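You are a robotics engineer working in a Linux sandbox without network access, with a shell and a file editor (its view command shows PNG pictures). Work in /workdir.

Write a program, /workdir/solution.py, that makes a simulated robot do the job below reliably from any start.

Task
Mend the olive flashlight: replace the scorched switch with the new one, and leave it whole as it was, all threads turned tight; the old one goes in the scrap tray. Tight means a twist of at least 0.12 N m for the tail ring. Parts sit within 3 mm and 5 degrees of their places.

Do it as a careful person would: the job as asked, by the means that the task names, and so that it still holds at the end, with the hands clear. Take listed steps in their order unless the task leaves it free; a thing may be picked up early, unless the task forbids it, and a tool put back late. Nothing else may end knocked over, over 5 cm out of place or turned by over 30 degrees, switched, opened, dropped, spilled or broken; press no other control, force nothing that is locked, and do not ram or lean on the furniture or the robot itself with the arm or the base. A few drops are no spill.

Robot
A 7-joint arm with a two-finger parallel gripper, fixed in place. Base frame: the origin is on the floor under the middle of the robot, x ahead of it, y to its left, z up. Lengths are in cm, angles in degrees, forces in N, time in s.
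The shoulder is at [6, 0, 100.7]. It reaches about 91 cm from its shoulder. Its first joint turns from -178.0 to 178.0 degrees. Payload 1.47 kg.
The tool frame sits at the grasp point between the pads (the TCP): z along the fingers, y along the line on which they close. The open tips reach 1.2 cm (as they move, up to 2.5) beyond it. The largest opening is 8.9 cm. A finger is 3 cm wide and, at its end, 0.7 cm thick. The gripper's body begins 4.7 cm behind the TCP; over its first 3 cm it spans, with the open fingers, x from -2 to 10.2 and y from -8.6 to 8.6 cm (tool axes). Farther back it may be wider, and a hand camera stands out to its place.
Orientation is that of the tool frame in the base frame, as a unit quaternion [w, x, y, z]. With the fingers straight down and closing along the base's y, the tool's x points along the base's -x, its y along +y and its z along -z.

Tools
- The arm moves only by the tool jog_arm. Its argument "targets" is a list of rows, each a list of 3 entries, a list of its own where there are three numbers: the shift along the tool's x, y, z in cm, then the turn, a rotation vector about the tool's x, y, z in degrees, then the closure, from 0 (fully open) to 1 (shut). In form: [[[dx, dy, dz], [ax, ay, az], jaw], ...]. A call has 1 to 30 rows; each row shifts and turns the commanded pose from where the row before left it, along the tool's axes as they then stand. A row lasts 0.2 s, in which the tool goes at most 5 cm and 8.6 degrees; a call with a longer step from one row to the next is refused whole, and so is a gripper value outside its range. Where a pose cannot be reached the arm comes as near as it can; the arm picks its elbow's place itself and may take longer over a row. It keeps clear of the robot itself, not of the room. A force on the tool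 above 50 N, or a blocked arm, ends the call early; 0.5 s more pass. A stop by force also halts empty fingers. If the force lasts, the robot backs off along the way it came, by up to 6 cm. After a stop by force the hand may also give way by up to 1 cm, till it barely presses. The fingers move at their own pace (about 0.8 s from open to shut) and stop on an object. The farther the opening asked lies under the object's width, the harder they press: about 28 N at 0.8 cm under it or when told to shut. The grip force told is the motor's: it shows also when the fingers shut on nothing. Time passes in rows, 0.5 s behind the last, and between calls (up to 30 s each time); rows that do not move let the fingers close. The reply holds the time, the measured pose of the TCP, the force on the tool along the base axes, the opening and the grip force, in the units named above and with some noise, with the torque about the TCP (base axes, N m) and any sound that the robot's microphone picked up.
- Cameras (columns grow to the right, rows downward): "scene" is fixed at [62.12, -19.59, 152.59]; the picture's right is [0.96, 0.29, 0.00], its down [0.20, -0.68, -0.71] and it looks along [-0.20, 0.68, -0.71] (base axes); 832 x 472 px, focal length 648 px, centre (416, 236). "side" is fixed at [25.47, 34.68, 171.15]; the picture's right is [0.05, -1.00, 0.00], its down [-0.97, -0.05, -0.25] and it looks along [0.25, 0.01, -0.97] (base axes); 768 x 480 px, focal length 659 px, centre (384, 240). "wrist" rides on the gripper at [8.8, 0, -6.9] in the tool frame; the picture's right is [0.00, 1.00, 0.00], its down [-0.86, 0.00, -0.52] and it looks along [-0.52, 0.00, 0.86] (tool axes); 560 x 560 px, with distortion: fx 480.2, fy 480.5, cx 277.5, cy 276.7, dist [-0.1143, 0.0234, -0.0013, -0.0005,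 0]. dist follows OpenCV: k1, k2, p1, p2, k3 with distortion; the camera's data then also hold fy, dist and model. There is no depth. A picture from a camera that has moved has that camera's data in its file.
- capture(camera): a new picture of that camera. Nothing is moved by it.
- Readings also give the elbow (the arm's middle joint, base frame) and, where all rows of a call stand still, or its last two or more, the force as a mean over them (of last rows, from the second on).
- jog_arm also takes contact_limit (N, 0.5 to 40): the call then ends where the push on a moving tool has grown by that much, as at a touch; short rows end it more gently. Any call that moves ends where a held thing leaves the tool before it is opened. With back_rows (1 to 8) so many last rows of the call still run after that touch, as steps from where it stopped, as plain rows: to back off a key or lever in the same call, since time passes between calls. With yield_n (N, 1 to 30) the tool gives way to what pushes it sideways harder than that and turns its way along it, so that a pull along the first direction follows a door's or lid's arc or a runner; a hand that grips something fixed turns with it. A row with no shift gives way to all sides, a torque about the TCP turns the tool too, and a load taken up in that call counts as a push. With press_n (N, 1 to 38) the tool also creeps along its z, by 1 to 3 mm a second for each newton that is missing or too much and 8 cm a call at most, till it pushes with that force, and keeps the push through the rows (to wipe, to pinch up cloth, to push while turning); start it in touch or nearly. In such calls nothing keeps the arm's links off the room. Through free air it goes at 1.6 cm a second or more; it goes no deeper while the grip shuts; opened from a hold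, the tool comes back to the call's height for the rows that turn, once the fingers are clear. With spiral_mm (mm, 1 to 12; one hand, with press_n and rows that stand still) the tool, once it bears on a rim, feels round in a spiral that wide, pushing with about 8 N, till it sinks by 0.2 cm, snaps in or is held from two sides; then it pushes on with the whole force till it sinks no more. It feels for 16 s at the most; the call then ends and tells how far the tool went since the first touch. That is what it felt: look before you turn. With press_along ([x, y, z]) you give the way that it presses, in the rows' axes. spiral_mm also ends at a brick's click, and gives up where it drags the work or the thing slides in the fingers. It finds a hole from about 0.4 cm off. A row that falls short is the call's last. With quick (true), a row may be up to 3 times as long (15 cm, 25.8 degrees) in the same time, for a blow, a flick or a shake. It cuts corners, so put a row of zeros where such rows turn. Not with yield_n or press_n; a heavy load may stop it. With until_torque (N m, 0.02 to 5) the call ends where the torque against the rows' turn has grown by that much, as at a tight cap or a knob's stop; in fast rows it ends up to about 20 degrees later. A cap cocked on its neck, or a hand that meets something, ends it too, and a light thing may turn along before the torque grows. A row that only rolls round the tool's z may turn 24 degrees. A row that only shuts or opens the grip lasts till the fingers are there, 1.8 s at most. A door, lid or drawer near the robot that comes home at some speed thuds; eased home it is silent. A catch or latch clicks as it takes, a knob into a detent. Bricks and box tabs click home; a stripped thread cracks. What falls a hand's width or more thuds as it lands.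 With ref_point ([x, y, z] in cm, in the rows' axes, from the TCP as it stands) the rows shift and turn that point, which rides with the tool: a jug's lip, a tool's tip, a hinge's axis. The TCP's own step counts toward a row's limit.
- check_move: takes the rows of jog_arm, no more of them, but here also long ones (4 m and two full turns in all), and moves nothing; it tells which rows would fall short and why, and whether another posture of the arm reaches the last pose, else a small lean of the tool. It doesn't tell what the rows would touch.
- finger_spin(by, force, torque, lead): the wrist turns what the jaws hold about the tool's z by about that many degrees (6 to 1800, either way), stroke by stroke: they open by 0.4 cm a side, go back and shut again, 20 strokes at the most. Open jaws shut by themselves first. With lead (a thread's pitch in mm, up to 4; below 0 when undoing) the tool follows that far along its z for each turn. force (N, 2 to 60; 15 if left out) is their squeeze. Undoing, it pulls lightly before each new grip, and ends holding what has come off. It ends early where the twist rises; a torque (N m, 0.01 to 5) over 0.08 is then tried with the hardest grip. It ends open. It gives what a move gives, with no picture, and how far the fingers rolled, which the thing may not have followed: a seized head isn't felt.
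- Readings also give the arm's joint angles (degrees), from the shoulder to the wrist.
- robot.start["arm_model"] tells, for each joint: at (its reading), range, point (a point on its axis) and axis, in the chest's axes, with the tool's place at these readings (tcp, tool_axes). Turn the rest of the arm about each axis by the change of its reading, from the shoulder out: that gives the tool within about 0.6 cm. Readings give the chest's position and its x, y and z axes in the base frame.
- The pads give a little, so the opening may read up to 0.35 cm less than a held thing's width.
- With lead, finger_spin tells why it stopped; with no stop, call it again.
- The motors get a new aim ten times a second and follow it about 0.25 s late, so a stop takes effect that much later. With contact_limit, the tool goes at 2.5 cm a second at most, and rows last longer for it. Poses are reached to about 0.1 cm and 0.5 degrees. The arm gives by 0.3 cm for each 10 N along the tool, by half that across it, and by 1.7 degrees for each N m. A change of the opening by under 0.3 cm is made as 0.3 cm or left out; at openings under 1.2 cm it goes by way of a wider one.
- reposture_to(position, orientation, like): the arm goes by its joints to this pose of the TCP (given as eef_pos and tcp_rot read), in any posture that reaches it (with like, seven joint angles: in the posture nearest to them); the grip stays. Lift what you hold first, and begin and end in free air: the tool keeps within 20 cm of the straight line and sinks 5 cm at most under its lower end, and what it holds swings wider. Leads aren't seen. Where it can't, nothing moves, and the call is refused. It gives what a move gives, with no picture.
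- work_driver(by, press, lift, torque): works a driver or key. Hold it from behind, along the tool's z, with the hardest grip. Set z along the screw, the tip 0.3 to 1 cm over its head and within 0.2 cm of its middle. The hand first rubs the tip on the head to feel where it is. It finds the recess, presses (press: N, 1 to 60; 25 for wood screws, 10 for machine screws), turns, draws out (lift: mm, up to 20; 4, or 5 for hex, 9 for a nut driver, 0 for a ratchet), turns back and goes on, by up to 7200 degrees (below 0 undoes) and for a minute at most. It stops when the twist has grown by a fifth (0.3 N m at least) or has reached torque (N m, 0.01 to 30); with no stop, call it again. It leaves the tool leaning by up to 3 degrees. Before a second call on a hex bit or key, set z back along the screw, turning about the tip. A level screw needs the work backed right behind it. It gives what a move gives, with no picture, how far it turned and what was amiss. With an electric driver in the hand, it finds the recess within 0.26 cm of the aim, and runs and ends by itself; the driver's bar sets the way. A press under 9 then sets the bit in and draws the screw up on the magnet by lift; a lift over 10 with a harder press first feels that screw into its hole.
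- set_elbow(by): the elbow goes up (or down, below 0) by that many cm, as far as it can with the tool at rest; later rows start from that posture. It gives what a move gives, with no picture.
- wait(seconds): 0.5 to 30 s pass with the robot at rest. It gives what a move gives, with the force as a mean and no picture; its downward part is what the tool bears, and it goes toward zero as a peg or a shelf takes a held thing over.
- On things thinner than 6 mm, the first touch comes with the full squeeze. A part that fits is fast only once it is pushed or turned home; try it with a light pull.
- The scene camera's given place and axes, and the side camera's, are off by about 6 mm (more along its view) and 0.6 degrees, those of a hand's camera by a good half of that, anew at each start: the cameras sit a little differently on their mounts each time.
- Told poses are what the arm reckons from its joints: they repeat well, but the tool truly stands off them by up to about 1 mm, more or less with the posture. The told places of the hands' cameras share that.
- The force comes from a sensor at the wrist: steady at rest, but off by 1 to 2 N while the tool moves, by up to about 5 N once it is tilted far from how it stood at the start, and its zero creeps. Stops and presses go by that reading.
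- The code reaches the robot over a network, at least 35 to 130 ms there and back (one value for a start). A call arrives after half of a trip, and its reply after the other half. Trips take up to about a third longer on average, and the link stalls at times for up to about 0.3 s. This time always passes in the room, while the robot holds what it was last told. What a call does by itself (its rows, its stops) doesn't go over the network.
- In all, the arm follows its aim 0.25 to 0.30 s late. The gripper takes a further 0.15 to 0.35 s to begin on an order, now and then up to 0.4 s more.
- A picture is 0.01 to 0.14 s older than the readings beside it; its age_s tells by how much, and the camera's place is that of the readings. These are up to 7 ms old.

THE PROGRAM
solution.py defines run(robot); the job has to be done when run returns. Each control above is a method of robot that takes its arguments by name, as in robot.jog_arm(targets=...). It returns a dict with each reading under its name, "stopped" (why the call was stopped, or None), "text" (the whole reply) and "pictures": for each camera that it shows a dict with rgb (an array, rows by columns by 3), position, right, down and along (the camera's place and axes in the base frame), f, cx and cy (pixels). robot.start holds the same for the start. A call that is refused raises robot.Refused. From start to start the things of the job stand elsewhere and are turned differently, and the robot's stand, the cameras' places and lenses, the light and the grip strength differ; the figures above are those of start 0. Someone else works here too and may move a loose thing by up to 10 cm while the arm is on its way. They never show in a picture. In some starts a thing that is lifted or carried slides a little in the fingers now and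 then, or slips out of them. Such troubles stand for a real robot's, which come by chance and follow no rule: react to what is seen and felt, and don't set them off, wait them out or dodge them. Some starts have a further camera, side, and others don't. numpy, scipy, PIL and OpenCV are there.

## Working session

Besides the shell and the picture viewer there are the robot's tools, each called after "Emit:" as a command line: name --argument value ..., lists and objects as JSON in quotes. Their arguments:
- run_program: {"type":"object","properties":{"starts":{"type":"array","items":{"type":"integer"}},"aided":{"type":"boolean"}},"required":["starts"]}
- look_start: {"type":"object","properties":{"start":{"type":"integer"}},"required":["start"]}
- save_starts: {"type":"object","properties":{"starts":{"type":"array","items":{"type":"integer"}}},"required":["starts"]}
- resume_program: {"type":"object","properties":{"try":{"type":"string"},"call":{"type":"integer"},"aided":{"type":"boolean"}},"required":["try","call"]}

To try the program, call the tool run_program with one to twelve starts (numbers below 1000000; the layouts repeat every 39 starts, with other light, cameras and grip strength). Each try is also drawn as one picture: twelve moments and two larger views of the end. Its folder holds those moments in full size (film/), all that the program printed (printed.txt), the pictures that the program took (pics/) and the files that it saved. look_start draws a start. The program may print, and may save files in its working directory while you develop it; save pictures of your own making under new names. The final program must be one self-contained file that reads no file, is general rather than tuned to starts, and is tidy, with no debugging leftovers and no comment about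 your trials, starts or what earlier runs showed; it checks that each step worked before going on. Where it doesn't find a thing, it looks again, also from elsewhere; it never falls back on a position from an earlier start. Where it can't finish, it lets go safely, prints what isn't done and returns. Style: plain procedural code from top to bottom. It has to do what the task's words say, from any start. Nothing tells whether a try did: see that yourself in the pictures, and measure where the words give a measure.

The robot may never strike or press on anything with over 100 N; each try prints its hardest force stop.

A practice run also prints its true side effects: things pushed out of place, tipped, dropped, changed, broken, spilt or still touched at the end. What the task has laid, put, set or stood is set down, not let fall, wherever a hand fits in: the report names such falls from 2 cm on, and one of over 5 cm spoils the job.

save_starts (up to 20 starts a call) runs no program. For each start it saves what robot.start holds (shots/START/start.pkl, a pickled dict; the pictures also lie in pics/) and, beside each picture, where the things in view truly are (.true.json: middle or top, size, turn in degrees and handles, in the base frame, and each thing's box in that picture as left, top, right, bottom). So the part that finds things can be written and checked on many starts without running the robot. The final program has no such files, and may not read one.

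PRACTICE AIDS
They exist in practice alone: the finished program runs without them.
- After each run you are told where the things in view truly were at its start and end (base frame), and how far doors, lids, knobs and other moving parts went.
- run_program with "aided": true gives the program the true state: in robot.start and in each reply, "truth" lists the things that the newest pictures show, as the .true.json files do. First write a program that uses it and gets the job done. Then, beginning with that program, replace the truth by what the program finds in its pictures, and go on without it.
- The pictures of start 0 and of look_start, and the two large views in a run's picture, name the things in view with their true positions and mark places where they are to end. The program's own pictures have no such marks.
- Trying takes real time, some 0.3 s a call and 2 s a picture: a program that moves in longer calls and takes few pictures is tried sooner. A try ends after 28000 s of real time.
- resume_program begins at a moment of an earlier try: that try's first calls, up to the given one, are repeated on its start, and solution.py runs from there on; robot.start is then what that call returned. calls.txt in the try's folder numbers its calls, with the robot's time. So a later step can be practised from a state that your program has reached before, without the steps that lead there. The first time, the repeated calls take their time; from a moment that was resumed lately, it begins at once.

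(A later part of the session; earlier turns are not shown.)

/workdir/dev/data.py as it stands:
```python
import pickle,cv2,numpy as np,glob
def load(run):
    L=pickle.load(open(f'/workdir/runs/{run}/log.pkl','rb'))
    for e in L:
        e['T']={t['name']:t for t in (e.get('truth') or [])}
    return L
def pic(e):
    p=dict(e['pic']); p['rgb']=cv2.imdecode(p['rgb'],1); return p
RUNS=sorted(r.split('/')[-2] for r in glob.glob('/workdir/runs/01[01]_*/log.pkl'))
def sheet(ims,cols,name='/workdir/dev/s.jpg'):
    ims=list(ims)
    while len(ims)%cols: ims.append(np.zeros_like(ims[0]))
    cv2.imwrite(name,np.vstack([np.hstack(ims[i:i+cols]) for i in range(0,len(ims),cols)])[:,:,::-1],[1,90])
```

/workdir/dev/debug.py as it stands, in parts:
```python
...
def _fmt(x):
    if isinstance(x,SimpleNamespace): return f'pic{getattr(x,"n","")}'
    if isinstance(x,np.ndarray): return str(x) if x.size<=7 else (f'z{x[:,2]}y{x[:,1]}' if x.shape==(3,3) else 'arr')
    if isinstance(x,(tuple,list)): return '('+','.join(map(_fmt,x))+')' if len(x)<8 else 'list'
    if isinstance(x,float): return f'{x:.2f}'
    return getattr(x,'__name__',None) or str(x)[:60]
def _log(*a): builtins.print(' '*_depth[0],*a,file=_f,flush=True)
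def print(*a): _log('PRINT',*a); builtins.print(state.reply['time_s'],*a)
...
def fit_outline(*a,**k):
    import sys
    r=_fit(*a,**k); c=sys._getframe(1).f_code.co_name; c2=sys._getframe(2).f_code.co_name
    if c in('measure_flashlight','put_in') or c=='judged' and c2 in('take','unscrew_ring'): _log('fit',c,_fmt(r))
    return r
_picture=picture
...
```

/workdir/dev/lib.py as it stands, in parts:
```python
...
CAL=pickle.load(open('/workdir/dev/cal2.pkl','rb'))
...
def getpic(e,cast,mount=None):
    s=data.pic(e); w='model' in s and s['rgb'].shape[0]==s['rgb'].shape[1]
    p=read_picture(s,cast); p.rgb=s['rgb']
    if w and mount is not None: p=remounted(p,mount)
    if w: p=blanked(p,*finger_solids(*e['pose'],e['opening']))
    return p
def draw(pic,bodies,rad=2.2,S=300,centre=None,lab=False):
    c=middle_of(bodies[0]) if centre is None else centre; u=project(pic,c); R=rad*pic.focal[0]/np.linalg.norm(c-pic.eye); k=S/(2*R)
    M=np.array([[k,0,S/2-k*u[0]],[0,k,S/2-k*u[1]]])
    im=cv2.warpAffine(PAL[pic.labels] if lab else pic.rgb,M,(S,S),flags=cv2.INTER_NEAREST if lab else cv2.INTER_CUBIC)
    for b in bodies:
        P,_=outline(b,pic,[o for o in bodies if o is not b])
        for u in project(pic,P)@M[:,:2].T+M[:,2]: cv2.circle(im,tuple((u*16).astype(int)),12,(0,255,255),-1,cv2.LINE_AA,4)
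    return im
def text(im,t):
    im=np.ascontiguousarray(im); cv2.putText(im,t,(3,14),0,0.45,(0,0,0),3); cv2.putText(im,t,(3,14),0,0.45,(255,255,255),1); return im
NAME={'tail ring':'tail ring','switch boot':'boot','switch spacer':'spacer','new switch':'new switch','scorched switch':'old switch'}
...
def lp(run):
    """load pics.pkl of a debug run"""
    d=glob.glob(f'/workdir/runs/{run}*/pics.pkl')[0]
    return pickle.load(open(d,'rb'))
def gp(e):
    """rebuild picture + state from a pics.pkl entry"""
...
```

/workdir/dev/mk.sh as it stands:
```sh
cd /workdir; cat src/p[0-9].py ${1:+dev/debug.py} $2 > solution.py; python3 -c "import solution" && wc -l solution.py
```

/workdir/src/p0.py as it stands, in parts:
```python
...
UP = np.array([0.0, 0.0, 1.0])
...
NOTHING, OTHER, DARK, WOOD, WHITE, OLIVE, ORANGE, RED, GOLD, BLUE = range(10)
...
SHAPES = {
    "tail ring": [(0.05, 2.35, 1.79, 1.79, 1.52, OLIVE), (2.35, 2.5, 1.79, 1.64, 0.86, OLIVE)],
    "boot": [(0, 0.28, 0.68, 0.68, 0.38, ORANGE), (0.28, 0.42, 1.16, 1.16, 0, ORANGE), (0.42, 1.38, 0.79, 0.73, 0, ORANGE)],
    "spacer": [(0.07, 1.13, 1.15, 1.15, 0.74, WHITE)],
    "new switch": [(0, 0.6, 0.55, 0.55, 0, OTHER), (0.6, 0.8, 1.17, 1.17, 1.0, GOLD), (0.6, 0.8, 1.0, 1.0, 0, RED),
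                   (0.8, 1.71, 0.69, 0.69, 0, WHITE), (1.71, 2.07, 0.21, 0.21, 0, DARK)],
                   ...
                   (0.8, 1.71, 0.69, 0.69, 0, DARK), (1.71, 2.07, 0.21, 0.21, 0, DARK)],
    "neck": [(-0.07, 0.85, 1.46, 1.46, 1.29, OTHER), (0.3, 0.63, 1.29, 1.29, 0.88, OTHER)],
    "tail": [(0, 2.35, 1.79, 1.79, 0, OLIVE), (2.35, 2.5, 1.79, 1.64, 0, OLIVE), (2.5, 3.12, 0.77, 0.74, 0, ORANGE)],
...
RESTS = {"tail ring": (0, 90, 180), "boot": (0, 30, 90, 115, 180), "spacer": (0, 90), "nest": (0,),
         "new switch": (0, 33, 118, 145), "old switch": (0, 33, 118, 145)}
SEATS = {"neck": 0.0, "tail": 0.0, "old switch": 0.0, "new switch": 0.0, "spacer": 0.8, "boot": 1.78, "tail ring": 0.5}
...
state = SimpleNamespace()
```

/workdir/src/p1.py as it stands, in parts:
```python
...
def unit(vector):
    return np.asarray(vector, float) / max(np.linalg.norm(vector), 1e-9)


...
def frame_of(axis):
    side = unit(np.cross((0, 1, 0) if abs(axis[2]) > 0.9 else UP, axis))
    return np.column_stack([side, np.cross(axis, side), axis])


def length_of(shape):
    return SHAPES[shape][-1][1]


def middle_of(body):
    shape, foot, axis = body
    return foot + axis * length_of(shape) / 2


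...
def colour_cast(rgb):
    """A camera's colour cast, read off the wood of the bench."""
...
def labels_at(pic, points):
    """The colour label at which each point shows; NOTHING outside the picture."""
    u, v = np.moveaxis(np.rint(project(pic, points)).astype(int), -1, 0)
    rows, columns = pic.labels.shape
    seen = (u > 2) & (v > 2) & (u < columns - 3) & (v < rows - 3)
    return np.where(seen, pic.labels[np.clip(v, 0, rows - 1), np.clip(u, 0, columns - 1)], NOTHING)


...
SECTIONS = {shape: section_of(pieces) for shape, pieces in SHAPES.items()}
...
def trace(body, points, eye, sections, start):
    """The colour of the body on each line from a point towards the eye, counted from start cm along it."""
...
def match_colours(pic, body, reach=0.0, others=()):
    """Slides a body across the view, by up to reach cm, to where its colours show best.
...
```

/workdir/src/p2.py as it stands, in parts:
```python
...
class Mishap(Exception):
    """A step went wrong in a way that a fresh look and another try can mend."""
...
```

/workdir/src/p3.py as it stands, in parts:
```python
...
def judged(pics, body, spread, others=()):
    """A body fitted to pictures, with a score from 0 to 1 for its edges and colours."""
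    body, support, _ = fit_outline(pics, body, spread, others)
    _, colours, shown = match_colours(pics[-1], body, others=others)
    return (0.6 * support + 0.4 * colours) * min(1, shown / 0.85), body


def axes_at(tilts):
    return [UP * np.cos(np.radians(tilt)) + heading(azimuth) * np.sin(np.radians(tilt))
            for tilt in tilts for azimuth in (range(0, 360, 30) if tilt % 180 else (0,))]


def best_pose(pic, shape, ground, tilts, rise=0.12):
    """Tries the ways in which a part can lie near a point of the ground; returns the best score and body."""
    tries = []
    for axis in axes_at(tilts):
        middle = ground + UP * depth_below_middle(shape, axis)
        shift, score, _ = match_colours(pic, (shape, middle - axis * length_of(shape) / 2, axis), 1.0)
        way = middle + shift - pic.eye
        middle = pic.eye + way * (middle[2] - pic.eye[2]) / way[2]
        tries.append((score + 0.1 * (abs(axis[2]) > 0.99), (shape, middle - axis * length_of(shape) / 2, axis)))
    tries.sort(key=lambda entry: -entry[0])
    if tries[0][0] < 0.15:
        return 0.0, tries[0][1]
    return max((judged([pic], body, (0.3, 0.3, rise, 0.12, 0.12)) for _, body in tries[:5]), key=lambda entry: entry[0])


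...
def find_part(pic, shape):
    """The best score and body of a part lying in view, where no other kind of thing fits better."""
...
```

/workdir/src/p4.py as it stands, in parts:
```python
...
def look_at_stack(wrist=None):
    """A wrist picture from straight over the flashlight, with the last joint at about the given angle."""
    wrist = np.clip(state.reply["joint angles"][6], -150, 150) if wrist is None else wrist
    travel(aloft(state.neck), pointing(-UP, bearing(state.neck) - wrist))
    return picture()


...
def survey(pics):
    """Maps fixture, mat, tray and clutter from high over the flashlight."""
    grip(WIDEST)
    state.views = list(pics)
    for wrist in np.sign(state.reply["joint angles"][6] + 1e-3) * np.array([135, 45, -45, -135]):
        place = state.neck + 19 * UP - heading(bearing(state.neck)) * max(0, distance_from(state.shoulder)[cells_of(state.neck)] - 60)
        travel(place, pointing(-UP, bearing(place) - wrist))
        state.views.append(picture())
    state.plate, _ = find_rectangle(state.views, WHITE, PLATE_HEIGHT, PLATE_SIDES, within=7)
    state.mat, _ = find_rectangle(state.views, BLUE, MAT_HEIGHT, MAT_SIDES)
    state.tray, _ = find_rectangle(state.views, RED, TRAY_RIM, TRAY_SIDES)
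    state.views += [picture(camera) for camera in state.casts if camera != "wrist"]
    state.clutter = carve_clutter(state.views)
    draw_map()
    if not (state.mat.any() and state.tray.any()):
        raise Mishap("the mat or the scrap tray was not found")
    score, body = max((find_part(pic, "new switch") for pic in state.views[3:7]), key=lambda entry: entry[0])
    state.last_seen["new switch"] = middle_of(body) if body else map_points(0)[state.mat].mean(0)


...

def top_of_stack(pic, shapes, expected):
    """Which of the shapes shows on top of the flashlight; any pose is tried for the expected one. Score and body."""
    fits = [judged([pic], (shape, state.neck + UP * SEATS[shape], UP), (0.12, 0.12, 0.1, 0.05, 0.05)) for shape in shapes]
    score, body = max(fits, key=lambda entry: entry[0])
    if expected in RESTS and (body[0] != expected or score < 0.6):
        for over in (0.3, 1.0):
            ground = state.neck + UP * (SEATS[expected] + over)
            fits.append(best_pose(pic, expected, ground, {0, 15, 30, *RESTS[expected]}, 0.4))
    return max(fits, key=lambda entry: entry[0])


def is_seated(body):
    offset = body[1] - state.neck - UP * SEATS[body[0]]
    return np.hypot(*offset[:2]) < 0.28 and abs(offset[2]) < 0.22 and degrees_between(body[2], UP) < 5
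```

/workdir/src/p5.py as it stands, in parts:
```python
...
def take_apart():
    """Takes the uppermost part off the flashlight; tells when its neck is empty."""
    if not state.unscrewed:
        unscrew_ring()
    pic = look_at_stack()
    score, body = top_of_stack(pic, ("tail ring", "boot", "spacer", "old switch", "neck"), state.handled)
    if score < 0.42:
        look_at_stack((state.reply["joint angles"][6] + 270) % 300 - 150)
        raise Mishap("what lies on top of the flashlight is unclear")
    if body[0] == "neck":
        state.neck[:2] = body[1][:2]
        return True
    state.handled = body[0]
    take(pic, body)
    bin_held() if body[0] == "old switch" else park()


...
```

```bash
cd /workdir && cat > dev/t21.py <<'EOF'
exec(open('/workdir/dev/lib.py').read())
import collections
SH=("tail ring", "boot", "spacer", "old switch","new switch", "neck")
res=collections.defaultdict(list)
for run in RUNS:
    L=load_run(run); cast=colour_cast(data.pic(L[0])['rgb'])
    c=np.array(L[1]['T']['tail ring']['centre']); state.neck=np.array([c[0],c[1],87.9])
    for i,e in enumerate(L):
        if 'pic' not in e or not(e['tag']=='stack' or e['tag'].startswith('post')): continue
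        if np.hypot(*(e['pose'][0]-state.neck)[:2])>1.5: continue
        on=[(t['centre'][2],NAME[n]) for n,t in e['T'].items() if n in NAME and np.hypot(*(np.array(t['centre'])-state.neck)[:2])<1.2 and t['centre'][2]>87]
        key='+'.join(n for z,n in sorted(on)) or 'neck'
        p=getpic(e,cast,CAL[run]); row=[]
        for s in SH:
            b,sup,_=fit_outline([p],(s,state.neck+UP*SEATS[s],UP),(0.12,0.12,0.1,0.05,0.05)); _,col,shown=match_colours(p,b)
            row+=[sup,col,0.6*sup+0.4*col]
        res[key].append(row)
print(' '*30,SH)
for k,v in res.items():
    v=np.array(v); print(k,len(v))
    for j,n in enumerate(('sup','col','tot')): print('   ',n,'  '.join(f'{v[:,3*s+j].min():5.2f}..{v[:,3*s+j].max():4.2f}' for s in range(6)))
EOF
python3 dev/t21.py
```

```text
                               ('tail ring', 'boot', 'spacer', 'old switch', 'new switch', 'neck')
old switch+spacer+boot 14
    sup  0.12..0.20   0.55..0.62   0.31..0.46   0.19..0.27   0.19..0.27   0.24..0.38
    col -0.14..-0.10   0.95..0.98  -0.13..-0.06  -0.01..0.02  -0.15..-0.03   0.00..0.00
    tot  0.03..0.08   0.71..0.76   0.16..0.24   0.11..0.16   0.07..0.14   0.15..0.23
old switch+spacer 13
    sup  0.11..0.18   0.24..0.35   0.74..0.82   0.23..0.50   0.23..0.50   0.26..0.46
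    col -0.16..-0.10  -0.01..0.00   0.42..0.53   0.31..0.40  -0.07..0.05   0.00..0.00
    tot  0.00..0.06   0.15..0.21   0.63..0.69   0.26..0.45   0.15..0.30   0.16..0.28
old switch 12
    sup  0.11..0.17   0.06..0.16   0.32..0.40   0.66..0.74   0.66..0.74   0.38..0.56
    col -0.14..-0.09  -0.01..0.00  -0.21..-0.15   0.88..0.94   0.02..0.17   0.00..0.00
    tot  0.02..0.06   0.04..0.09   0.12..0.18   0.76..0.81   0.41..0.48   0.23..0.34
neck 13
    sup  0.11..0.17   0.04..0.34   0.22..0.79   0.24..0.42   0.24..0.42   0.42..0.58
    col -0.18..-0.12  -0.01..0.00   0.35..0.49   0.06..0.41   0.03..0.17   0.00..0.00
    tot  0.00..0.04   0.03..0.21   0.31..0.67   0.20..0.42   0.17..0.28   0.25..0.35
new switch 12
    sup  0.12..0.20   0.07..0.16   0.33..0.40   0.73..0.78   0.73..0.78   0.39..0.55
    col -0.19..-0.15  -0.03..-0.01  -0.07..0.02   0.30..0.35   0.50..0.62   0.00..0.00
    tot  0.01..0.05   0.03..0.09   0.17..0.23   0.57..0.60   0.65..0.71   0.23..0.33
new switch+spacer 10
    sup  0.12..0.19   0.12..0.33   0.71..0.77   0.27..0.43   0.27..0.43   0.35..0.43
    col -0.16..-0.13  -0.03..0.01   0.48..0.58   0.04..0.10   0.13..0.20   0.00..0.00
    tot  0.01..0.05   0.07..0.20   0.63..0.69   0.18..0.28   0.23..0.33   0.21..0.26
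new switch+spacer+boot 10
    sup  0.14..0.19   0.56..0.62   0.31..0.40   0.19..0.26   0.19..0.26   0.28..0.33
    col -0.15..-0.11   0.92..0.97  -0.14..-0.03  -0.01..0.02  -0.14..-0.06   0.00..0.00
    tot  0.03..0.06   0.72..0.75   0.14..0.19   0.11..0.15   0.08..0.11   0.17..0.20
```

```bash
cd /workdir && cat > dev/t22.py <<'EOF'
exec(open('/workdir/dev/lib.py').read())
import collections
SH=("tail ring", "boot", "spacer", "old switch","new switch")
ims=[]
for run in RUNS:
    L=load_run(run); cast=colour_cast(data.pic(L[0])['rgb'])
    c=np.array(L[1]['T']['tail ring']['centre']); state.neck=np.array([c[0],c[1],87.9])
    for i,e in enumerate(L):
        if 'pic' not in e or not(e['tag']=='stack' or e['tag'].startswith('post')): continue
        if np.hypot(*(e['pose'][0]-state.neck)[:2])>1.5: continue
        on=[(t['centre'][2],NAME[n]) for n,t in e['T'].items() if n in NAME and np.hypot(*(np.array(t['centre'])-state.neck)[:2])<1.2 and t['centre'][2]>87]
        if on: continue
        p=getpic(e,cast,CAL[run]); row=[]
        for s in SH: row.append(judged([p],(s,state.neck+UP*SEATS[s],UP),(0.12,0.12,0.1,0.05,0.05))[0])
        bp=[max(best_pose(p,s,state.neck+UP*(SEATS[s]+o),{0,15,30,*RESTS[s]},0.4)[0] for o in(0.3,1)) for s in('old switch','new switch','spacer')]
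        b,sup,_=fit_outline([p],('neck',state.neck,UP),(0.12,0.12,0.1,0.05,0.05))
        print(run,i,e['tag'],np.array(row),np.array(bp),round(sup,2),b[1]-state.neck,len(e['T']))
        ims.append(text(draw(p,[],centre=state.neck,S=200,rad=2.6),run[4:]))
sheet(ims,5)
EOF
python3 dev/t22.py
```

```text
010_start0 43 stack [0.02 0.05 0.33 0.22 0.25] [0.19 0.23 0.59] 0.52 [ 0.01 -0.02  0.01] 16
010_start10 43 stack [0.03 0.03 0.37 0.27 0.28] [0.32 0.21 0.55] 0.55 [ 0.05 -0.02  0.02] 16
010_start15 43 stack [0.02 0.03 0.33 0.26 0.23] [0.3  0.28 0.6 ] 0.54 [-0.01 -0.01  0.  ] 16
010_start18 43 stack [0.01 0.04 0.34 0.28 0.25] [0.2  0.27 0.57] 0.56 [ 0.03  0.02 -0.  ] 16
010_start6 43 stack [0.04 0.07 0.32 0.29 0.27] [0.28 0.33 0.54] 0.54 [-0.04 -0.02  0.  ] 16
010_start9 43 stack [0.04 0.06 0.34 0.24 0.23] [0.25 0.25 0.58] 0.53 [ 0.   -0.01 -0.  ] 16
011_start62 43 stack [0.01 0.03 0.31 0.27 0.26] [0.29 0.32 0.56] 0.51 [ 0.02  0.02 -0.  ] 16
011_start63 43 stack [0.03 0.05 0.31 0.23 0.19] [0.29 0.27 0.55] 0.57 [-0.05  0.   -0.02] 16
011_start65 43 stack [0.02 0.05 0.31 0.28 0.25] [0.27 0.34 0.56] 0.5 [ 0.02  0.03 -0.  ] 16
011_start67 43 stack [0.03 0.04 0.34 0.2  0.17] [0.27 0.25 0.58] 0.58 [-0.02  0.07 -0.04] 16
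011_start69 43 stack [0.01 0.04 0.31 0.27 0.2 ] [0.28 0.22 0.52] 0.5 [-0.02 -0.04  0.01] 16
011_start70 23 stack [0.03 0.21 0.67 0.42 0.27] [0.4  0.24 0.68] 0.42 [0.05 0.02 0.01] 0
011_start74 43 stack [0.   0.05 0.31 0.23 0.22] [0.25 0.24 0.54] 0.52 [-0.04 -0.05 -0.  ] 16
```

View /workdir/dev/s.jpg

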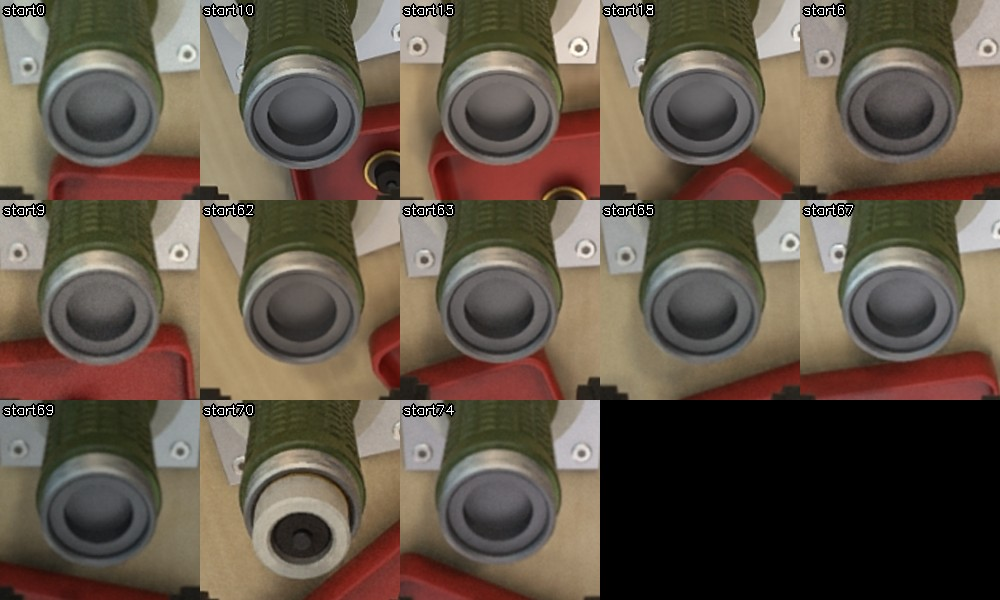

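```bash
cd /workdir && python3 - <<'EOF'
import re
def sub(f,a,b):
    s=open(f).read(); assert s.count(a)==1,(f,a,s.count(a)); open(f,'w').write(s.replace(a,b))
sub('src/p0.py','(0.3, 0.63, 1.29, 1.29, 0.88, OTHER)]','(0.3, 0.63, 1.29, 1.29, 0.88, WHITE)]')
s=open('src/p4.py').read()
a=s.index('def top_of_stack'); b=s.index('def is_seated')
s=s[:a]+'''def top_of_stack(shapes):
    """A picture of the flashlight and the body on top of it: one of the shapes, or else the empty neck.

    The part that was handled last may also lie askew.
    """
    def in_seat(shape):
        return judged([pic], (shape, state.neck + UP * SEATS[shape], UP), (0.12, 0.12, 0.1, 0.05, 0.05))

    for wrist in (None, 100, -100, 0):
        pic, last = look_at_stack(wrist), state.handled
        score, body = best_of(map(in_seat, shapes))
        if last in shapes and (body[0] != last or score < 0.6):
            askew = [best_pose(pic, last, state.neck + UP * (SEATS[last] + over), {15, 30, *RESTS[last]}, 0.4)
                     for over in (0.3, 1.0)]
            score, body = best_of([(score + 0.03, body), *askew])
        if score < 0.5:
            score, body = in_seat("neck")
        if score >= 0.5:
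            return pic, body
    raise Mishap("what lies on top of the flashlight is unclear")


'''+s[b:]
s=s.replace('score, body = max((find_part(pic, "new switch") for pic in state.views[3:7]), key=lambda entry: entry[0])','score, body = best_of(find_part(pic, "new switch") for pic in state.views[3:7])')
open('src/p4.py','w').write(s)
sub('src/p3.py','''    return max((judged([pic], body, (0.3, 0.3, rise, 0.12, 0.12)) for _, body in tries[:5]), key=lambda entry: entry[0])''','''    return best_of(judged([pic], body, (0.3, 0.3, rise, 0.12, 0.12)) for _, body in tries[:5])''')
sub('src/p3.py','''def axes_at(''','''def best_of(fits):
    return max(fits, key=lambda fit: fit[0])


def axes_at(''')
sub('src/p5.py','''    pic = look_at_stack()
    score, body = top_of_stack(pic, ("tail ring", "boot", "spacer", "old switch", "neck"), state.handled)
    if score < 0.42:
        look_at_stack((state.reply["joint angles"][6] + 270) % 300 - 150)
        raise Mishap("what lies on top of the flashlight is unclear")
''','''    pic, body = top_of_stack(("tail ring", "boot", "spacer", "old switch"))
''')
sub('src/p5.py','''    pic = look_at_stack()
    score, body = top_of_stack(pic, order, state.handled)
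    if score < 0.42:
        look_at_stack((state.reply["joint angles"][6] + 270) % 300 - 150)
        raise Mishap("what lies on top of the flashlight is unclear")
''','''    pic, body = top_of_stack(order[1:])
''')
sub('dev/debug.py',"if c in('measure_flashlight','put_in') or c=='judged' and c2 in('take','unscrew_ring'): _log('fit',c,_fmt(r))\n    return r","if c in('measure_flashlight','put_in'): _log('fit',c,_fmt(r))\n    return r\n_judged=judged\ndef judged(*a,**k):\n    import sys\n    r=_judged(*a,**k); c=sys._getframe(1).f_code.co_name\n    if c in('take','unscrew_ring') or c=='in_seat' and r[0]>0.4: _log('judged',c,_fmt(r))\n    return r")
EOF
cat > dev/ed.py <<'EOF'
def sub(f,a,b):
    f='/workdir/'+f; s=open(f).read(); assert s.count(a)==1,(f,a,s.count(a)); open(f,'w').write(s.replace(a,b))
def fn(f,name,new):
    """replace a top-level function"""
    import re
    f='/workdir/'+f; s=open(f).read(); a=s.index(f'def {name}(') if s.startswith(f'def {name}(') else s.index(f'\ndef {name}(')+1
    m=re.search(r'\n\n\n(?=\S)',s[a:]); b=a+m.start() if m else len(s.rstrip('\n'))
    open(f,'w').write(s[:a]+new.strip('\n')+s[b:] if new else s[:a]+s[b+3:])
EOF
cat > dev/t22.py <<'EOF'
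exec(open('/workdir/dev/lib.py').read())
import collections
res=collections.defaultdict(list)
for run in RUNS:
    L=load_run(run); cast=colour_cast(data.pic(L[0])['rgb'])
    c=np.array(L[1]['T']['tail ring']['centre']); state.neck=np.array([c[0],c[1],87.9])
    for i,e in enumerate(L):
        if 'pic' not in e or not(e['tag']=='stack' or e['tag'].startswith('post')) or not e['T']: continue
        if np.hypot(*(e['pose'][0]-state.neck)[:2])>1.5: continue
        on=[(t['centre'][2],NAME[n]) for n,t in e['T'].items() if n in NAME and np.hypot(*(np.array(t['centre'])-state.neck)[:2])<1.2 and t['centre'][2]>87]
        p=getpic(e,cast,CAL[run])
        res['+'.join(n for z,n in sorted(on))].append(judged([p],('neck',state.neck,UP),(0.12,0.12,0.1,0.05,0.05))[0])
for k,v in res.items(): print(k,np.sort(v))
EOF
python3 dev/t22.py; sh dev/mk.sh d
```

```text
old switch+spacer+boot [0.18 0.21 0.24 0.24 0.24 0.25 0.25 0.25 0.26 0.26 0.26 0.28 0.28 0.28]
old switch+spacer [0.19 0.3  0.32 0.32 0.33 0.34 0.34 0.34 0.35 0.36 0.36 0.36 0.36]
old switch [0.26 0.31 0.32 0.32 0.32 0.33 0.33 0.34 0.34 0.35 0.35 0.37]
 [0.55 0.56 0.57 0.57 0.57 0.57 0.58 0.58 0.59 0.6  0.6  0.62]
new switch [0.3  0.3  0.31 0.32 0.32 0.33 0.33 0.35 0.35 0.35 0.36 0.37]
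new switch+spacer [0.32 0.36 0.38 0.38 0.39 0.41 0.42 0.43 0.44 0.45]
new switch+spacer+boot [0.22 0.22 0.23 0.24 0.24 0.24 0.25 0.26 0.28 0.29]
1278 solution.py
```

Emit:
run_program --starts '[0]' --aided true

```text
start 0: the program ran to its end; ended at 544 s after 318 calls; force stops 0; side effects: none; picture: runs/014_start0/film.png
truly, at the start (base frame, cm): new switch middle [43.6, 49.1, 77.7], turned -76.0 degrees; switch boot middle [51.3, 38.6, 90.4], turned -45.0 degrees; tail ring middle [51.3, 38.6, 89.1], turned -45.0 degrees; scrap top [62.9, 29.8, 76.5], turned -54.0 degrees; olive flashlight middle [51.3, 38.6, 82.8], turned -45.0 degrees
truly, at the end (base frame, cm): new switch middle [51.2, 38.6, 88.9], turned -87.0 degrees; switch boot middle [51.2, 38.6, 90.4], turned -35.0 degrees; tail ring middle [51.2, 38.6, 89.1], turned 112.0 degrees; scorched switch middle [62.9, 29.8, 77.5], turned -29.0 degrees; scrap top [62.9, 29.8, 76.5], turned -54.0 degrees; olive flashlight middle [51.2, 38.6, 82.8], turned -46.0 degrees; repair board middle [46.1, 49.5, 76.8], turned -57.0 degrees; scrap tray middle [62.9, 29.8, 77.3], turned -54.0 degrees; alcohol bottle cap middle [74.9, 41.7, 89.4], turned -35.0 degrees; alcohol bottle middle [74.9, 41.7, 83.0], turned -35.0 degrees; soldering iron cord middle [59.6, 59.7, 76.7]; lab beaker middle [75.6, 52.4, 80.8], turned -45.0 degrees; solder station heat dial middle [70.0, 61.4, 79.5], turned to -120.0 degrees (shut -120.0, open 120.0); solder station power switch middle [72.9, 59.7, 79.4], turned to -12.0 degrees (shut -12.0, open 12.0); fume fan middle [86.3, 41.0, 84.5], turned -135.0 degrees; soldering iron middle [58.2, 75.3, 80.7], turned 45.0 degrees
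truly, parts that move: fume fan rotor turns from 0 (shut) to 360 (open) degrees: 0 at the start, 0 to 0 on the way, 0 at the end; solder station heat dial turns from -120 (shut) to 120 (open) degrees: -120 at the start, -120 to -120 on the way, -120 at the end; solder station power switch turns from -12 (shut) to 12 (open) degrees: -12 at the start, -12 to -12 on the way, -12 at the end; top drawer unit drawer slides from 0 (shut) to 455 (open) mm: 0 at the start, 0 to 0 on the way, 0 at the end; fume fan switch turns from -12 (shut) to 12 (open) degrees: -12 at the start, -12 to -12 on the way, -12 at the end
357.7 the boot did not go into its seat; looking again
543.6 done: the new switch is in, the ring is tight, the old switch is in the tray
```

```bash
cd /workdir; sed -n '/scrap_old/,$p' runs/014_start0/log.txt | cut -c1-200 | grep -v 'cheapest\|steadied'
```

```text
 > scrap_old_switch t 222.5 call 150
  > find_tray t 222.5 call 150
   pic26 wrist [62.87 29.77 99.95] op 2.8 |switch [62.9, 29.8, 77.5] 0
   find_rectangle (pic26) 7 2.40 (10.30,12.30) = (arr,0.08)
  find_part pic26 old switch = (0.83,(old switch,[62.91 29.81 76.52],[0. 0. 1.]))
 > put_together t 225.9 call 152
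  pic27 wrist [51.22 38.52 96.48] op 2.8
  judged in_seat (0.59,(neck,[51.22 38.51 87.93],[-0.01  0.    1.  ]))
  top_of_stack (new switch,spacer,boot,tail ring) = (pic27,(neck,[51.22 38.51 87.93],[-0.01  0.    1.  ]))
  > locate new switch t 228.2 call 154
   pic28 wrist [43.49 48.92 96.43] op 2.8 |switch [43.6, 49.1, 77.7] 0 |spacer [39.8, 48.9, 77.3] 0 |h boot [43.3, 43.9, 77.4] 0
   find_part pic28 new switch = (0.71,(new switch,[43.59 49.04 76.73],[-0.01 -0.01  1.  ]))
  > take pic28 (new switch,[43.59 49.04 76.73],[-0.01 -0.01  1.  ]) t 229.7 call 156
   pic29 wrist [43.51 49.04 84.42] op 2.8 |switch [43.6, 49.1, 77.7] 0 |spacer [39.8, 48.9, 77.3] 0 |h boot [43.3, 43.9, 77.4] 0
   judged take (0.71,(new switch,[43.59 48.98 76.72],[-0.   -0.01  1.  ]))
   hold (new switch,[43.58 48.97 76.72],[-0. -0.  1.]) = None held (new switch,[-0.02 -0.    3.77],[-0.01  0.   -1.  ])
  > put_in neck t 246.5 call 169
   pic30 wrist [51.21 38.59 96.34] op 1.4 |switch [51.3, 38.6, 93.6] 3
   check_hold pic30 = None held (new switch,[-0.06 -0.08  3.74],[-0.01 -0.   -1.  ])
   fit put_in ((neck,[51.22 38.49 87.92],[0. 0. 1.]),0.52,[])
   feel [51.15 38.6  91.26] 2.50 = True at [51.21 38.59 91.76] [0.0, -0.4, 0.2]
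   > release t 257.5 call 176
 > put_together t 259.6 call 178
  pic31 wrist [51.22 38.5  96.47] op 2.8 |switch [51.2, 38.6, 88.9] 0
  judged in_seat (0.70,(new switch,[51.27 38.53 87.93],[-0.  0.  1.]))
  top_of_stack (new switch,spacer,boot,tail ring) = (pic31,(new switch,[51.27 38.53 87.93],[-0.  0.  1.]))
  is_seated (new switch,[51.27 38.53 87.93],[-0.  0.  1.]) = True
  > locate spacer t 261.2 call 181
   pic32 wrist [39.83 48.94 96.41] op 2.8 |spacer [39.8, 48.9, 77.3] 0
   find_part pic32 spacer = (0.87,(spacer,[39.85 48.84 76.65],[-0.01 -0.    1.  ]))
  > take pic32 (spacer,[39.85 48.84 76.65],[-0.01 -0.    1.  ]) t 262.7 call 183
   pic33 wrist [39.83 48.84 83.48] op 3.6 |spacer [39.8, 48.9, 77.3] 0 |h boot [43.3, 44.0, 77.4] 0
   judged take (0.89,(spacer,[39.84 48.81 76.68],[-0.01  0.    1.  ]))
   hold (spacer,[39.83 48.81 76.69],[-0.  0.  1.]) = None held (spacer,[ 0.   -0.    2.86],[ 0.  0. -1.])
  > put_in new switch t 279.3 call 196
   pic34 wrist [51.19 38.53 96.42] op 2.32 |switch [51.2, 38.6, 88.9] 0 |spacer [51.2, 38.6, 94.2] 0
   check_hold pic34 = None held (spacer,[-0.02 -0.01  2.87],[ 0.  0. -1.])
   fit put_in ((new switch,[51.26 38.49 87.92],[-0.  0.  1.]),0.77,[])
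   feel [51.26 38.5  91.19] 2.50 = True at [51.32 38.55 92.37] [-0.1, 0.0, -0.2]
   pic35 wrist [51.26 38.53 96.36] op 2.32 |switch [51.3, 38.6, 88.9] 0 |spacer [51.2, 38.6, 94.1] 0
   check_hold pic35 = None held (spacer,[-0.02 -0.02  2.89],[ 0.  0. -1.])
   fit put_in ((new switch,[51.26 38.53 87.92],[-0.  0.  1.]),0.74,[])
   feel [51.27 38.55 91.21] 2.50 = True at [51.27 38.54 91.53] [-0.2, -0.2, 0.3]
   > release t 299.1 call 208
 > put_together t 301.4 call 210
  pic36 wrist [51.22 38.52 96.28] op 3.64 |switch [51.3, 38.6, 88.9] 0 |spacer [51.3, 38.6, 89.3] 0
  judged in_seat (0.67,(spacer,[51.29 38.53 88.72],[-0.    0.01  1.  ]))
  top_of_stack (new switch,spacer,boot,tail ring) = (pic36,(spacer,[51.29 38.53 88.72],[-0.    0.01  1.  ]))
  is_seated (spacer,[51.29 38.53 88.72],[-0.    0.01  1.  ]) = True
  > locate boot t 302.2 call 212
   pic37 wrist [43.34 43.93 96.49] op 3.64 |h boot [43.3, 44.0, 77.4] 0
   find_part pic37 boot = (0.79,(boot,[43.33 43.9  76.71],[-0.01  0.02  1.  ]))
  > take pic37 (boot,[43.33 43.9  76.71],[-0.01  0.02  1.  ]) t 303.4 call 214
   pic38 wrist [43.36 43.84 83.84] op 3.04 |h boot [43.3, 44.0, 77.4] 0
   judged take (0.78,(boot,[43.33 43.89 76.72],[-0.02  0.02  1.  ]))
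   hold (boot,[43.31 43.9  76.72],[-0.  0.  1.]) = None held (boot,[ 0.01 -0.    3.26],[-0.01  0.   -1.  ])
  > put_in spacer t 317.5 call 225
   pic39 wrist [51.09 38.64 96.44] op 1.32 |switch [51.3, 38.6, 88.9] 0 |spacer [51.3, 38.6, 89.3] 0 |h boot [51.1, 38.7, 93.7] 0
   check_hold pic39 = None held (boot,[-0.01 -0.01  3.96],[-0.01 -0.   -1.  ])
   fit put_in ((spacer,[51.28 38.56 88.72],[-0.  0.  1.]),0.71,[])
   feel [51.27 38.59 93.27] 2.50 = False at [51.31 38.65 93.17] [0.0, -0.1, -0.4]
   pic40 wrist [51.18 38.57 96.3 ] op 1.32 |switch [51.3, 38.6, 88.9] 0 |spacer [51.3, 38.6, 89.3] 0 |h boot [51.2, 38.6, 93.6] 0
   check_hold pic40 = None held (boot,[-0.02 -0.02  3.93],[-0.01 -0.   -1.  ])
   fit put_in ((spacer,[51.28 38.53 88.72],[-0.  0.  1.]),0.70,[])
   feel [51.27 38.58 93.23] 2.50 = False at [51.28 38.61 93.2 ] [-0.1, 0.1, -0.3]
   pic41 wrist [51.2  38.56 96.42] op 1.32 |switch [51.3, 38.6, 88.9] 0 |spacer [51.3, 38.6, 89.3] 0 |h boot [51.2, 38.6, 93.7] 0
   check_hold pic41 = None held (boot,[-0.01 -0.02  3.95],[-0.01 -0.   -1.  ])
   fit put_in ((spacer,[51.27 38.55 88.72],[-0.  0.  1.]),0.73,[])
   feel [51.26 38.59 93.25] 2.50 = False at [51.28 38.61 93.27] [0.0, 0.1, -0.2]
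   > park t 343.9 call 246
    pic42 wrist [45.92 49.26 98.92] op 1.32 |h boot [45.9, 49.3, 96.2] 0 |l ring [50.7, 49.2, 77.9] 0
    free_spot pic42 = [39.87 48.87 76.72]
    feel [39.85 48.9  79.87] 2 = True at [39.8  48.85 80.11] [-0.2, 0.0, 0.1]
    > release t 355.2 call 253
 > recover the boot did not go into its seat t 357.7 call 255
  PRINT the boot did not go into its seat; looking again
 > put_together t 364.0 call 259
  pic43 wrist [51.07 38.6  96.37] op 3.96 |switch [51.3, 38.6, 88.9] 0 |spacer [51.3, 38.6, 89.3] 0
  judged in_seat (0.68,(spacer,[51.27 38.54 88.71],[-0.01  0.01  1.  ]))
  top_of_stack (new switch,spacer,boot,tail ring) = (pic43,(spacer,[51.27 38.54 88.71],[-0.01  0.01  1.  ]))
  is_seated (spacer,[51.27 38.54 88.71],[-0.01  0.01  1.  ]) = True
  > locate boot t 365.8 call 261
   pic44 wrist [39.62 48.96 96.46] op 3.96 |h boot [39.8, 48.9, 77.4] 0
   find_part pic44 boot = (0.78,(boot,[39.84 48.84 76.72],[-0.02  0.01  1.  ]))
  > take pic44 (boot,[39.84 48.84 76.72],[-0.02  0.01  1.  ]) t 367.6 call 263
   pic45 wrist [39.77 48.88 83.82] op 2.96 |h boot [39.8, 48.9, 77.4] 0
   judged take (0.79,(boot,[39.79 48.78 76.72],[-0.02  0.02  1.  ]))
   hold (boot,[39.77 48.79 76.72],[-0.  0.  1.]) = None held (boot,[ 0.08 -0.    3.21],[-0.  0. -1.])
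  > put_in spacer t 383.9 call 276
   pic46 wrist [51.35 38.43 96.45] op 1.44 |switch [51.3, 38.6, 88.9] 0 |spacer [51.3, 38.6, 89.3] 0 |h boot [51.2, 38.6, 93.9] 1
   check_hold pic46 = None held (boot,[0.04 0.   3.36],[-0. -0. -1.])
   fit put_in ((spacer,[51.26 38.55 88.72],[-0.  0.  1.]),0.71,[])
   feel [51.28 38.52 92.66] 2.50 = True at [51.28 38.6  92.95] [0.0, 0.3, 0.3]
   > release t 393.2 call 283
 > put_together t 395.3 call 285
  pic47 wrist [51.27 38.5  96.45] op 3.04 |switch [51.3, 38.6, 88.9] 0 |spacer [51.3, 38.6, 89.3] 0 |h boot [51.2, 38.6, 90.4] 0
  judged in_seat (0.72,(boot,[51.26 38.56 89.67],[-0.01  0.01  1.  ]))
  top_of_stack (new switch,spacer,boot,tail ring) = (pic47,(boot,[51.26 38.56 89.67],[-0.01  0.01  1.  ]))
  is_seated (boot,[51.26 38.56 89.67],[-0.01  0.01  1.  ]) = True
  > locate tail ring t 396.2 call 287
   pic48 wrist [50.59 49.36 96.36] op 3.04 |l ring [50.7, 49.2, 77.9] 0
   find_part pic48 tail ring = (0.74,(tail ring,[50.81 49.19 76.68],[ 0. -0.  1.]))
  > take pic48 (tail ring,[50.81 49.19 76.68],[ 0. -0.  1.]) t 397.8 call 289
   pic49 wrist [50.86 49.2  83.5 ] op 5.04 |l ring [50.7, 49.2, 77.9] 0
   judged take (0.67,(tail ring,[50.73 49.16 76.68],[-0.  0.  1.]))
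   hold (tail ring,[50.72 49.17 76.69],[-0.  0.  1.]) = None held (tail ring,[ 0.01 -0.    2.87],[ 0.01  0.   -1.  ])
  > put_in boot t 412.4 call 300
   pic50 wrist [51.2  38.47 96.45] op 3.6 |switch [51.3, 38.6, 88.9] 0 |spacer [51.3, 38.6, 89.3] 0 |h boot [51.2, 38.6, 90.4] 0 |l ring [51.2, 38.6, 94.9] 0
   check_hold pic50 = None held (tail ring,[-0.05  0.04  2.82],[ 0.01 -0.   -1.  ])
   fit put_in ((boot,[51.28 38.56 89.7 ],[0. 0. 1.]),0.52,[])
   feel [51.21 38.54 90.84] 2.50 = True at [51.26 38.51 91.44] [0.0, 0.1, -0.6]
  > screw_ring_on t 424.9 call 306
   STOP finger_spin 492.7 [51.24, 38.56, 91.06] None 1140.0 [-0.04, -0.02, -0.02]
   STOP finger_spin 528.9 [51.2, 38.57, 91.1] the twist at the wrist rose to the torque asked for 193.0 [-0.02, -0.05, -0.01]
   pic51 wrist [51.29 38.48 96.43] op 5.4 |switch [51.2, 38.6, 88.9] 0 |h boot [51.2, 38.6, 90.4] 0 |l ring [51.2, 38.6, 89.1] 0
   feel [51.23 38.49 90.52] 3 = True at [51.25 38.54 92.91] [-0.1, 0.0, 0.4]
   touch_ring = 90.41
 PRINT done: the new switch is in, the ring is tight, the old switch is in the tray
```

View /workdir/runs/014_start0/film.png

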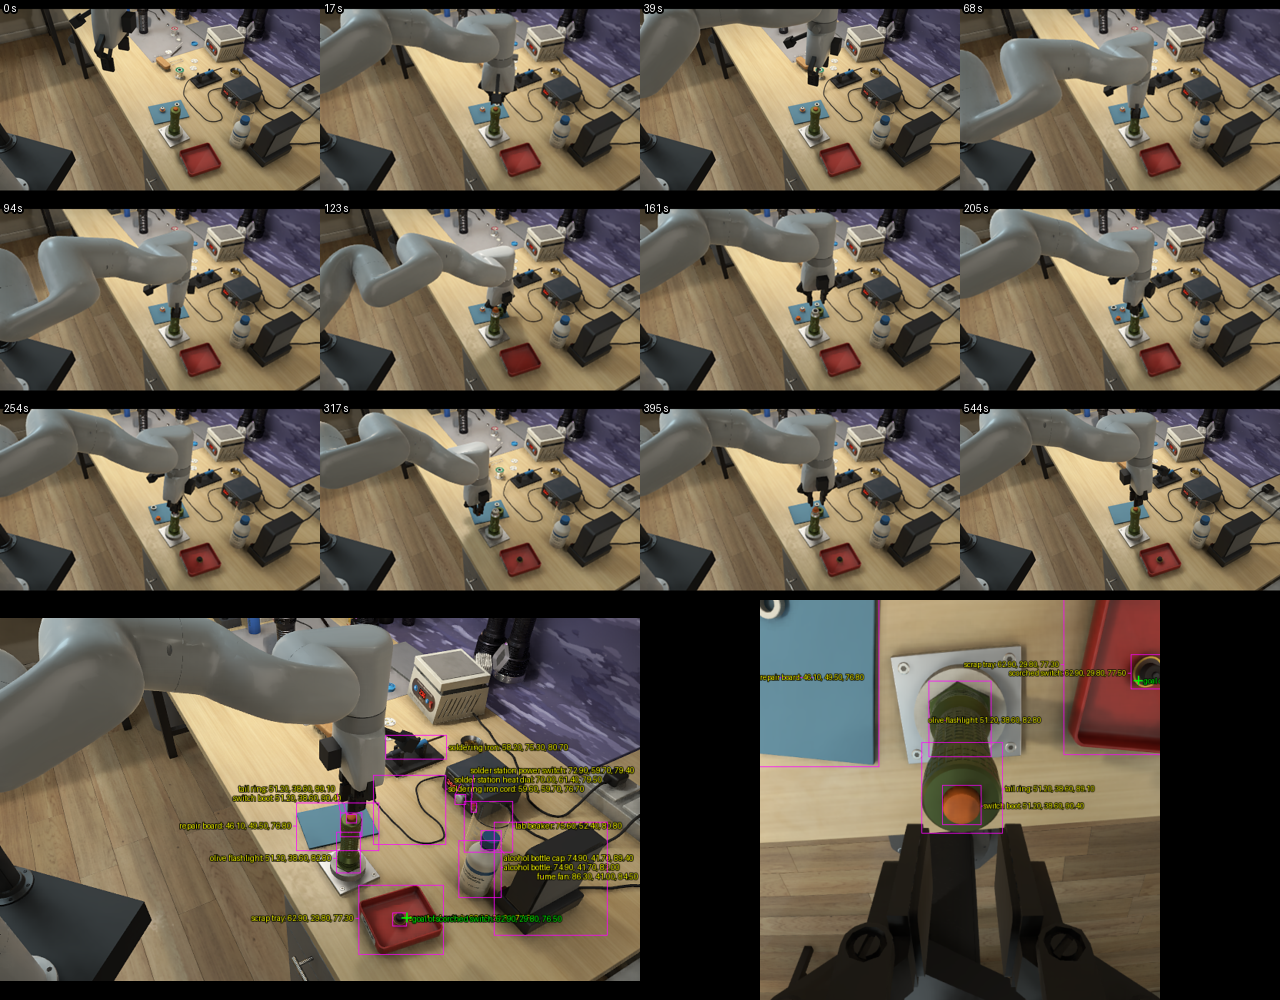

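```bash
cd /workdir && cat > dev/t23.py <<'EOF'
exec(open('/workdir/dev/lib.py').read())
L=lp('014'); ims=[]
for i in (39,46):
    e=L[i]; pic=gp(e); place,axes=e['pose']
    own = SimpleNamespace(**{**vars(pic), "eye": (pic.eye - place) @ axes, "axes": axes.T @ pic.axes})
    shape, foot, axis = state.held
    ims.append(draw(own,[],centre=foot,S=250))
    for slide in (0,0.25,0.5,0.75):
        b,sup,_=fit_outline([own], (shape, foot + (0, 0, slide), axis), (0.08, 0.06, 0.15, 0.015, 0.015), spans=(0.15, 0.1, 0.07, 0.05))
        print(i,slide,b[1],round(sup,2),match_colours(own,b)[1:])
        if slide!=0.5: ims.append(draw(own,[b],centre=foot,S=250))
sheet(ims,4)
EOF
python3 dev/t23.py
```

```text
39 0 [0.01 0.   3.27] 0.19 (np.float64(0.7182320355926977), np.float64(0.6742424242424242))
39 0.25 [-0.01  0.    3.47] 0.23 (np.float64(0.7553191780579139), np.float64(0.7007575757575758))
39 0.5 [0.03 0.   3.79] 0.1 (np.float64(0.7395833134197716), np.float64(0.7105263157894737))
39 0.75 [-0.01 -0.01  3.96] 0.38 (np.float64(0.7347664236571886), np.float64(0.7142857142857143))
46 0 [0.09 0.01 3.24] 0.29 (np.float64(0.647368431051314), np.float64(0.7137404580152672))
46 0.25 [0.04 0.   3.36] 0.29 (np.float64(0.6562499999594567), np.float64(0.7213740458015268))
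46 0.5 [ 0.09 -0.    3.74] 0.22 (np.float64(0.6650000214168984), np.float64(0.7406015037593985))
46 0.75 [ 0.1  -0.01  3.99] 0.28 (np.float64(0.6634030341695292), np.float64(0.7481203007518797))
```

View /workdir/dev/s.jpg

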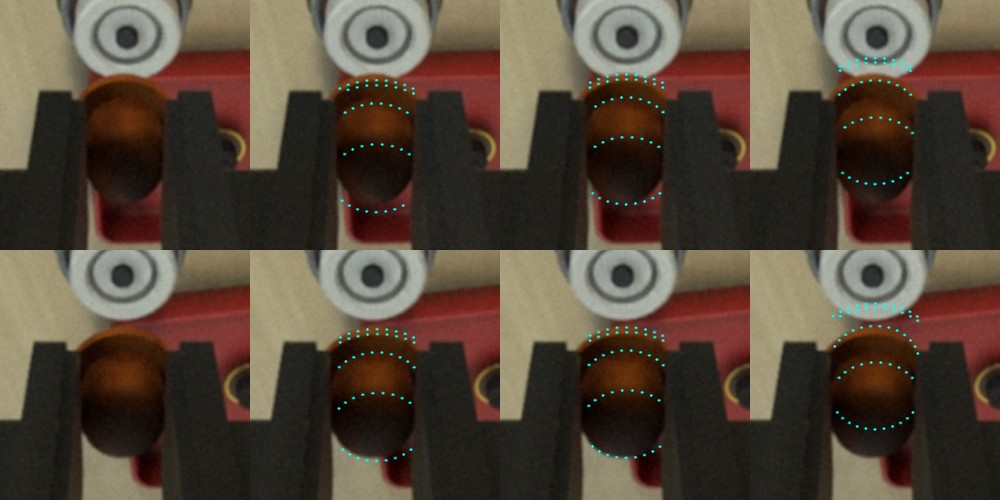

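```bash
cd /workdir && cat > dev/t24.py <<'EOF'
exec(open('/workdir/dev/lib.py').read())
import collections
def foreign(pic, body):
    middle=middle_of(body); steps=np.arange(-2.2,2.2,0.08)
    grid=(middle+np.stack(np.meshgrid(steps,steps),-1)@frame_of(unit(pic.eye-middle))[:,:2].T).reshape(-1,3)
    model=trace(body,grid,pic.eye,SECTIONS,-9); seen=labels_at(pic,grid)
    own=[DARK,OTHER]+[p[5] for p in SHAPES[body[0]]]
    m=(model!=NOTHING)&(seen!=NOTHING)
    return 1-np.isin(seen[m],own).mean()
rows=[]
def case(pic,e,shape,name,tag,nom):
    place,axes=e['pose']; t=e['T'].get(name)
    if not t or t['tilt']>5: return
    tf=(np.array(t['centre'])-UP*length_of(shape)/2-place)@axes
    if np.hypot(*tf[:2])>0.5 or tf[2]>5: return
    own = SimpleNamespace(**{**vars(pic), "eye": (pic.eye - place) @ axes, "axes": axes.T @ pic.axes})
    for off in (0,-0.3):
        foot=np.array([tf[0],0,tf[2]+off]); F=[]
        for slide in (0,0.25,0.5,0.75):
            b,sup,_=fit_outline([own], (shape, foot + (0, 0, slide), -UP), (0.08, 0.06, 0.15, 0.015, 0.015), spans=(0.15, 0.1, 0.07, 0.05))
            F.append((*(b[1]-tf),sup,foreign(own,b),np.linalg.norm(b[1]-foot)))
        rows.append((shape,tag,np.array(F)))
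for run in RUNS:
    L=load_run(run); cast=colour_cast(data.pic(L[0])['rgb'])
    for i,e in enumerate(L):
        if 'pic' in e and e['tag'].split(':')[0] in('over',):
            n=e['tag'].split(':')[1]; case(getpic(e,cast,CAL[run]),e,NAME[n],n,f'{run}:{i}',None)
L=lp('014')
for i in (39,40,41,46): case(gp(L[i]),L[i],'boot','switch boot',f'014:{i}',None)
pickle.dump(rows,open('/workdir/dev/t24.pkl','wb'))
for w in (0,1,2,3,5):
  for shape in NAME.values():
    E=np.array([F[np.argmax(F[:,3]-w*F[:,4]-0.03*F[:,5]),:3] for s,t,F in rows if s==shape])
    print(w,shape,len(E),'bad',(abs(E[:,2])>0.2).sum(),E.mean(0),E.std(0))
EOF
python3 dev/t24.py
```

```text
0 tail ring 46 bad 0 [-0.02  0.    0.03] [0.03 0.04 0.03]
0 boot 56 bad 32 [-0.   -0.    0.33] [0.02 0.05 0.3 ]
0 spacer 44 bad 0 [-0.01 -0.    0.07] [0.04 0.04 0.04]
0 new switch 24 bad 0 [-0.01 -0.01  0.02] [0.02 0.03 0.07]
0 old switch 24 bad 0 [-0.01  0.    0.03] [0.02 0.04 0.07]
1 tail ring 46 bad 0 [-0.02  0.    0.03] [0.03 0.04 0.03]
1 boot 56 bad 14 [-0.02  0.    0.17] [0.02 0.04 0.15]
1 spacer 44 bad 0 [-0.01 -0.    0.07] [0.03 0.04 0.04]
1 new switch 24 bad 0 [-0.   -0.01  0.02] [0.02 0.03 0.07]
1 old switch 24 bad 0 [-0.01  0.    0.03] [0.02 0.04 0.07]
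2 tail ring 46 bad 0 [-0.02  0.    0.03] [0.03 0.04 0.03]
2 boot 56 bad 11 [-0.02  0.    0.15] [0.02 0.04 0.14]
2 spacer 44 bad 0 [-0.01 -0.    0.07] [0.03 0.04 0.04]
2 new switch 24 bad 0 [-0.01 -0.01  0.02] [0.02 0.03 0.07]
2 old switch 24 bad 0 [-0.01  0.    0.03] [0.02 0.04 0.07]
3 tail ring 46 bad 0 [-0.02  0.    0.03] [0.03 0.04 0.03]
3 boot 56 bad 7 [-0.02  0.    0.12] [0.01 0.04 0.11]
3 spacer 44 bad 0 [-0.01 -0.    0.07] [0.03 0.04 0.04]
3 new switch 24 bad 0 [-0.01 -0.01  0.02] [0.02 0.03 0.07]
3 old switch 24 bad 0 [-0.01  0.    0.03] [0.02 0.04 0.07]
5 tail ring 46 bad 0 [-0.02  0.    0.03] [0.03 0.04 0.03]
5 boot 56 bad 7 [-0.02  0.    0.13] [0.02 0.04 0.1 ]
5 spacer 44 bad 0 [-0.01 -0.    0.08] [0.03 0.04 0.04]
5 new switch 24 bad 2 [-0.01 -0.01 -0.02] [0.02 0.03 0.1 ]
5 old switch 24 bad 0 [-0.01  0.    0.03] [0.02 0.04 0.07]
```

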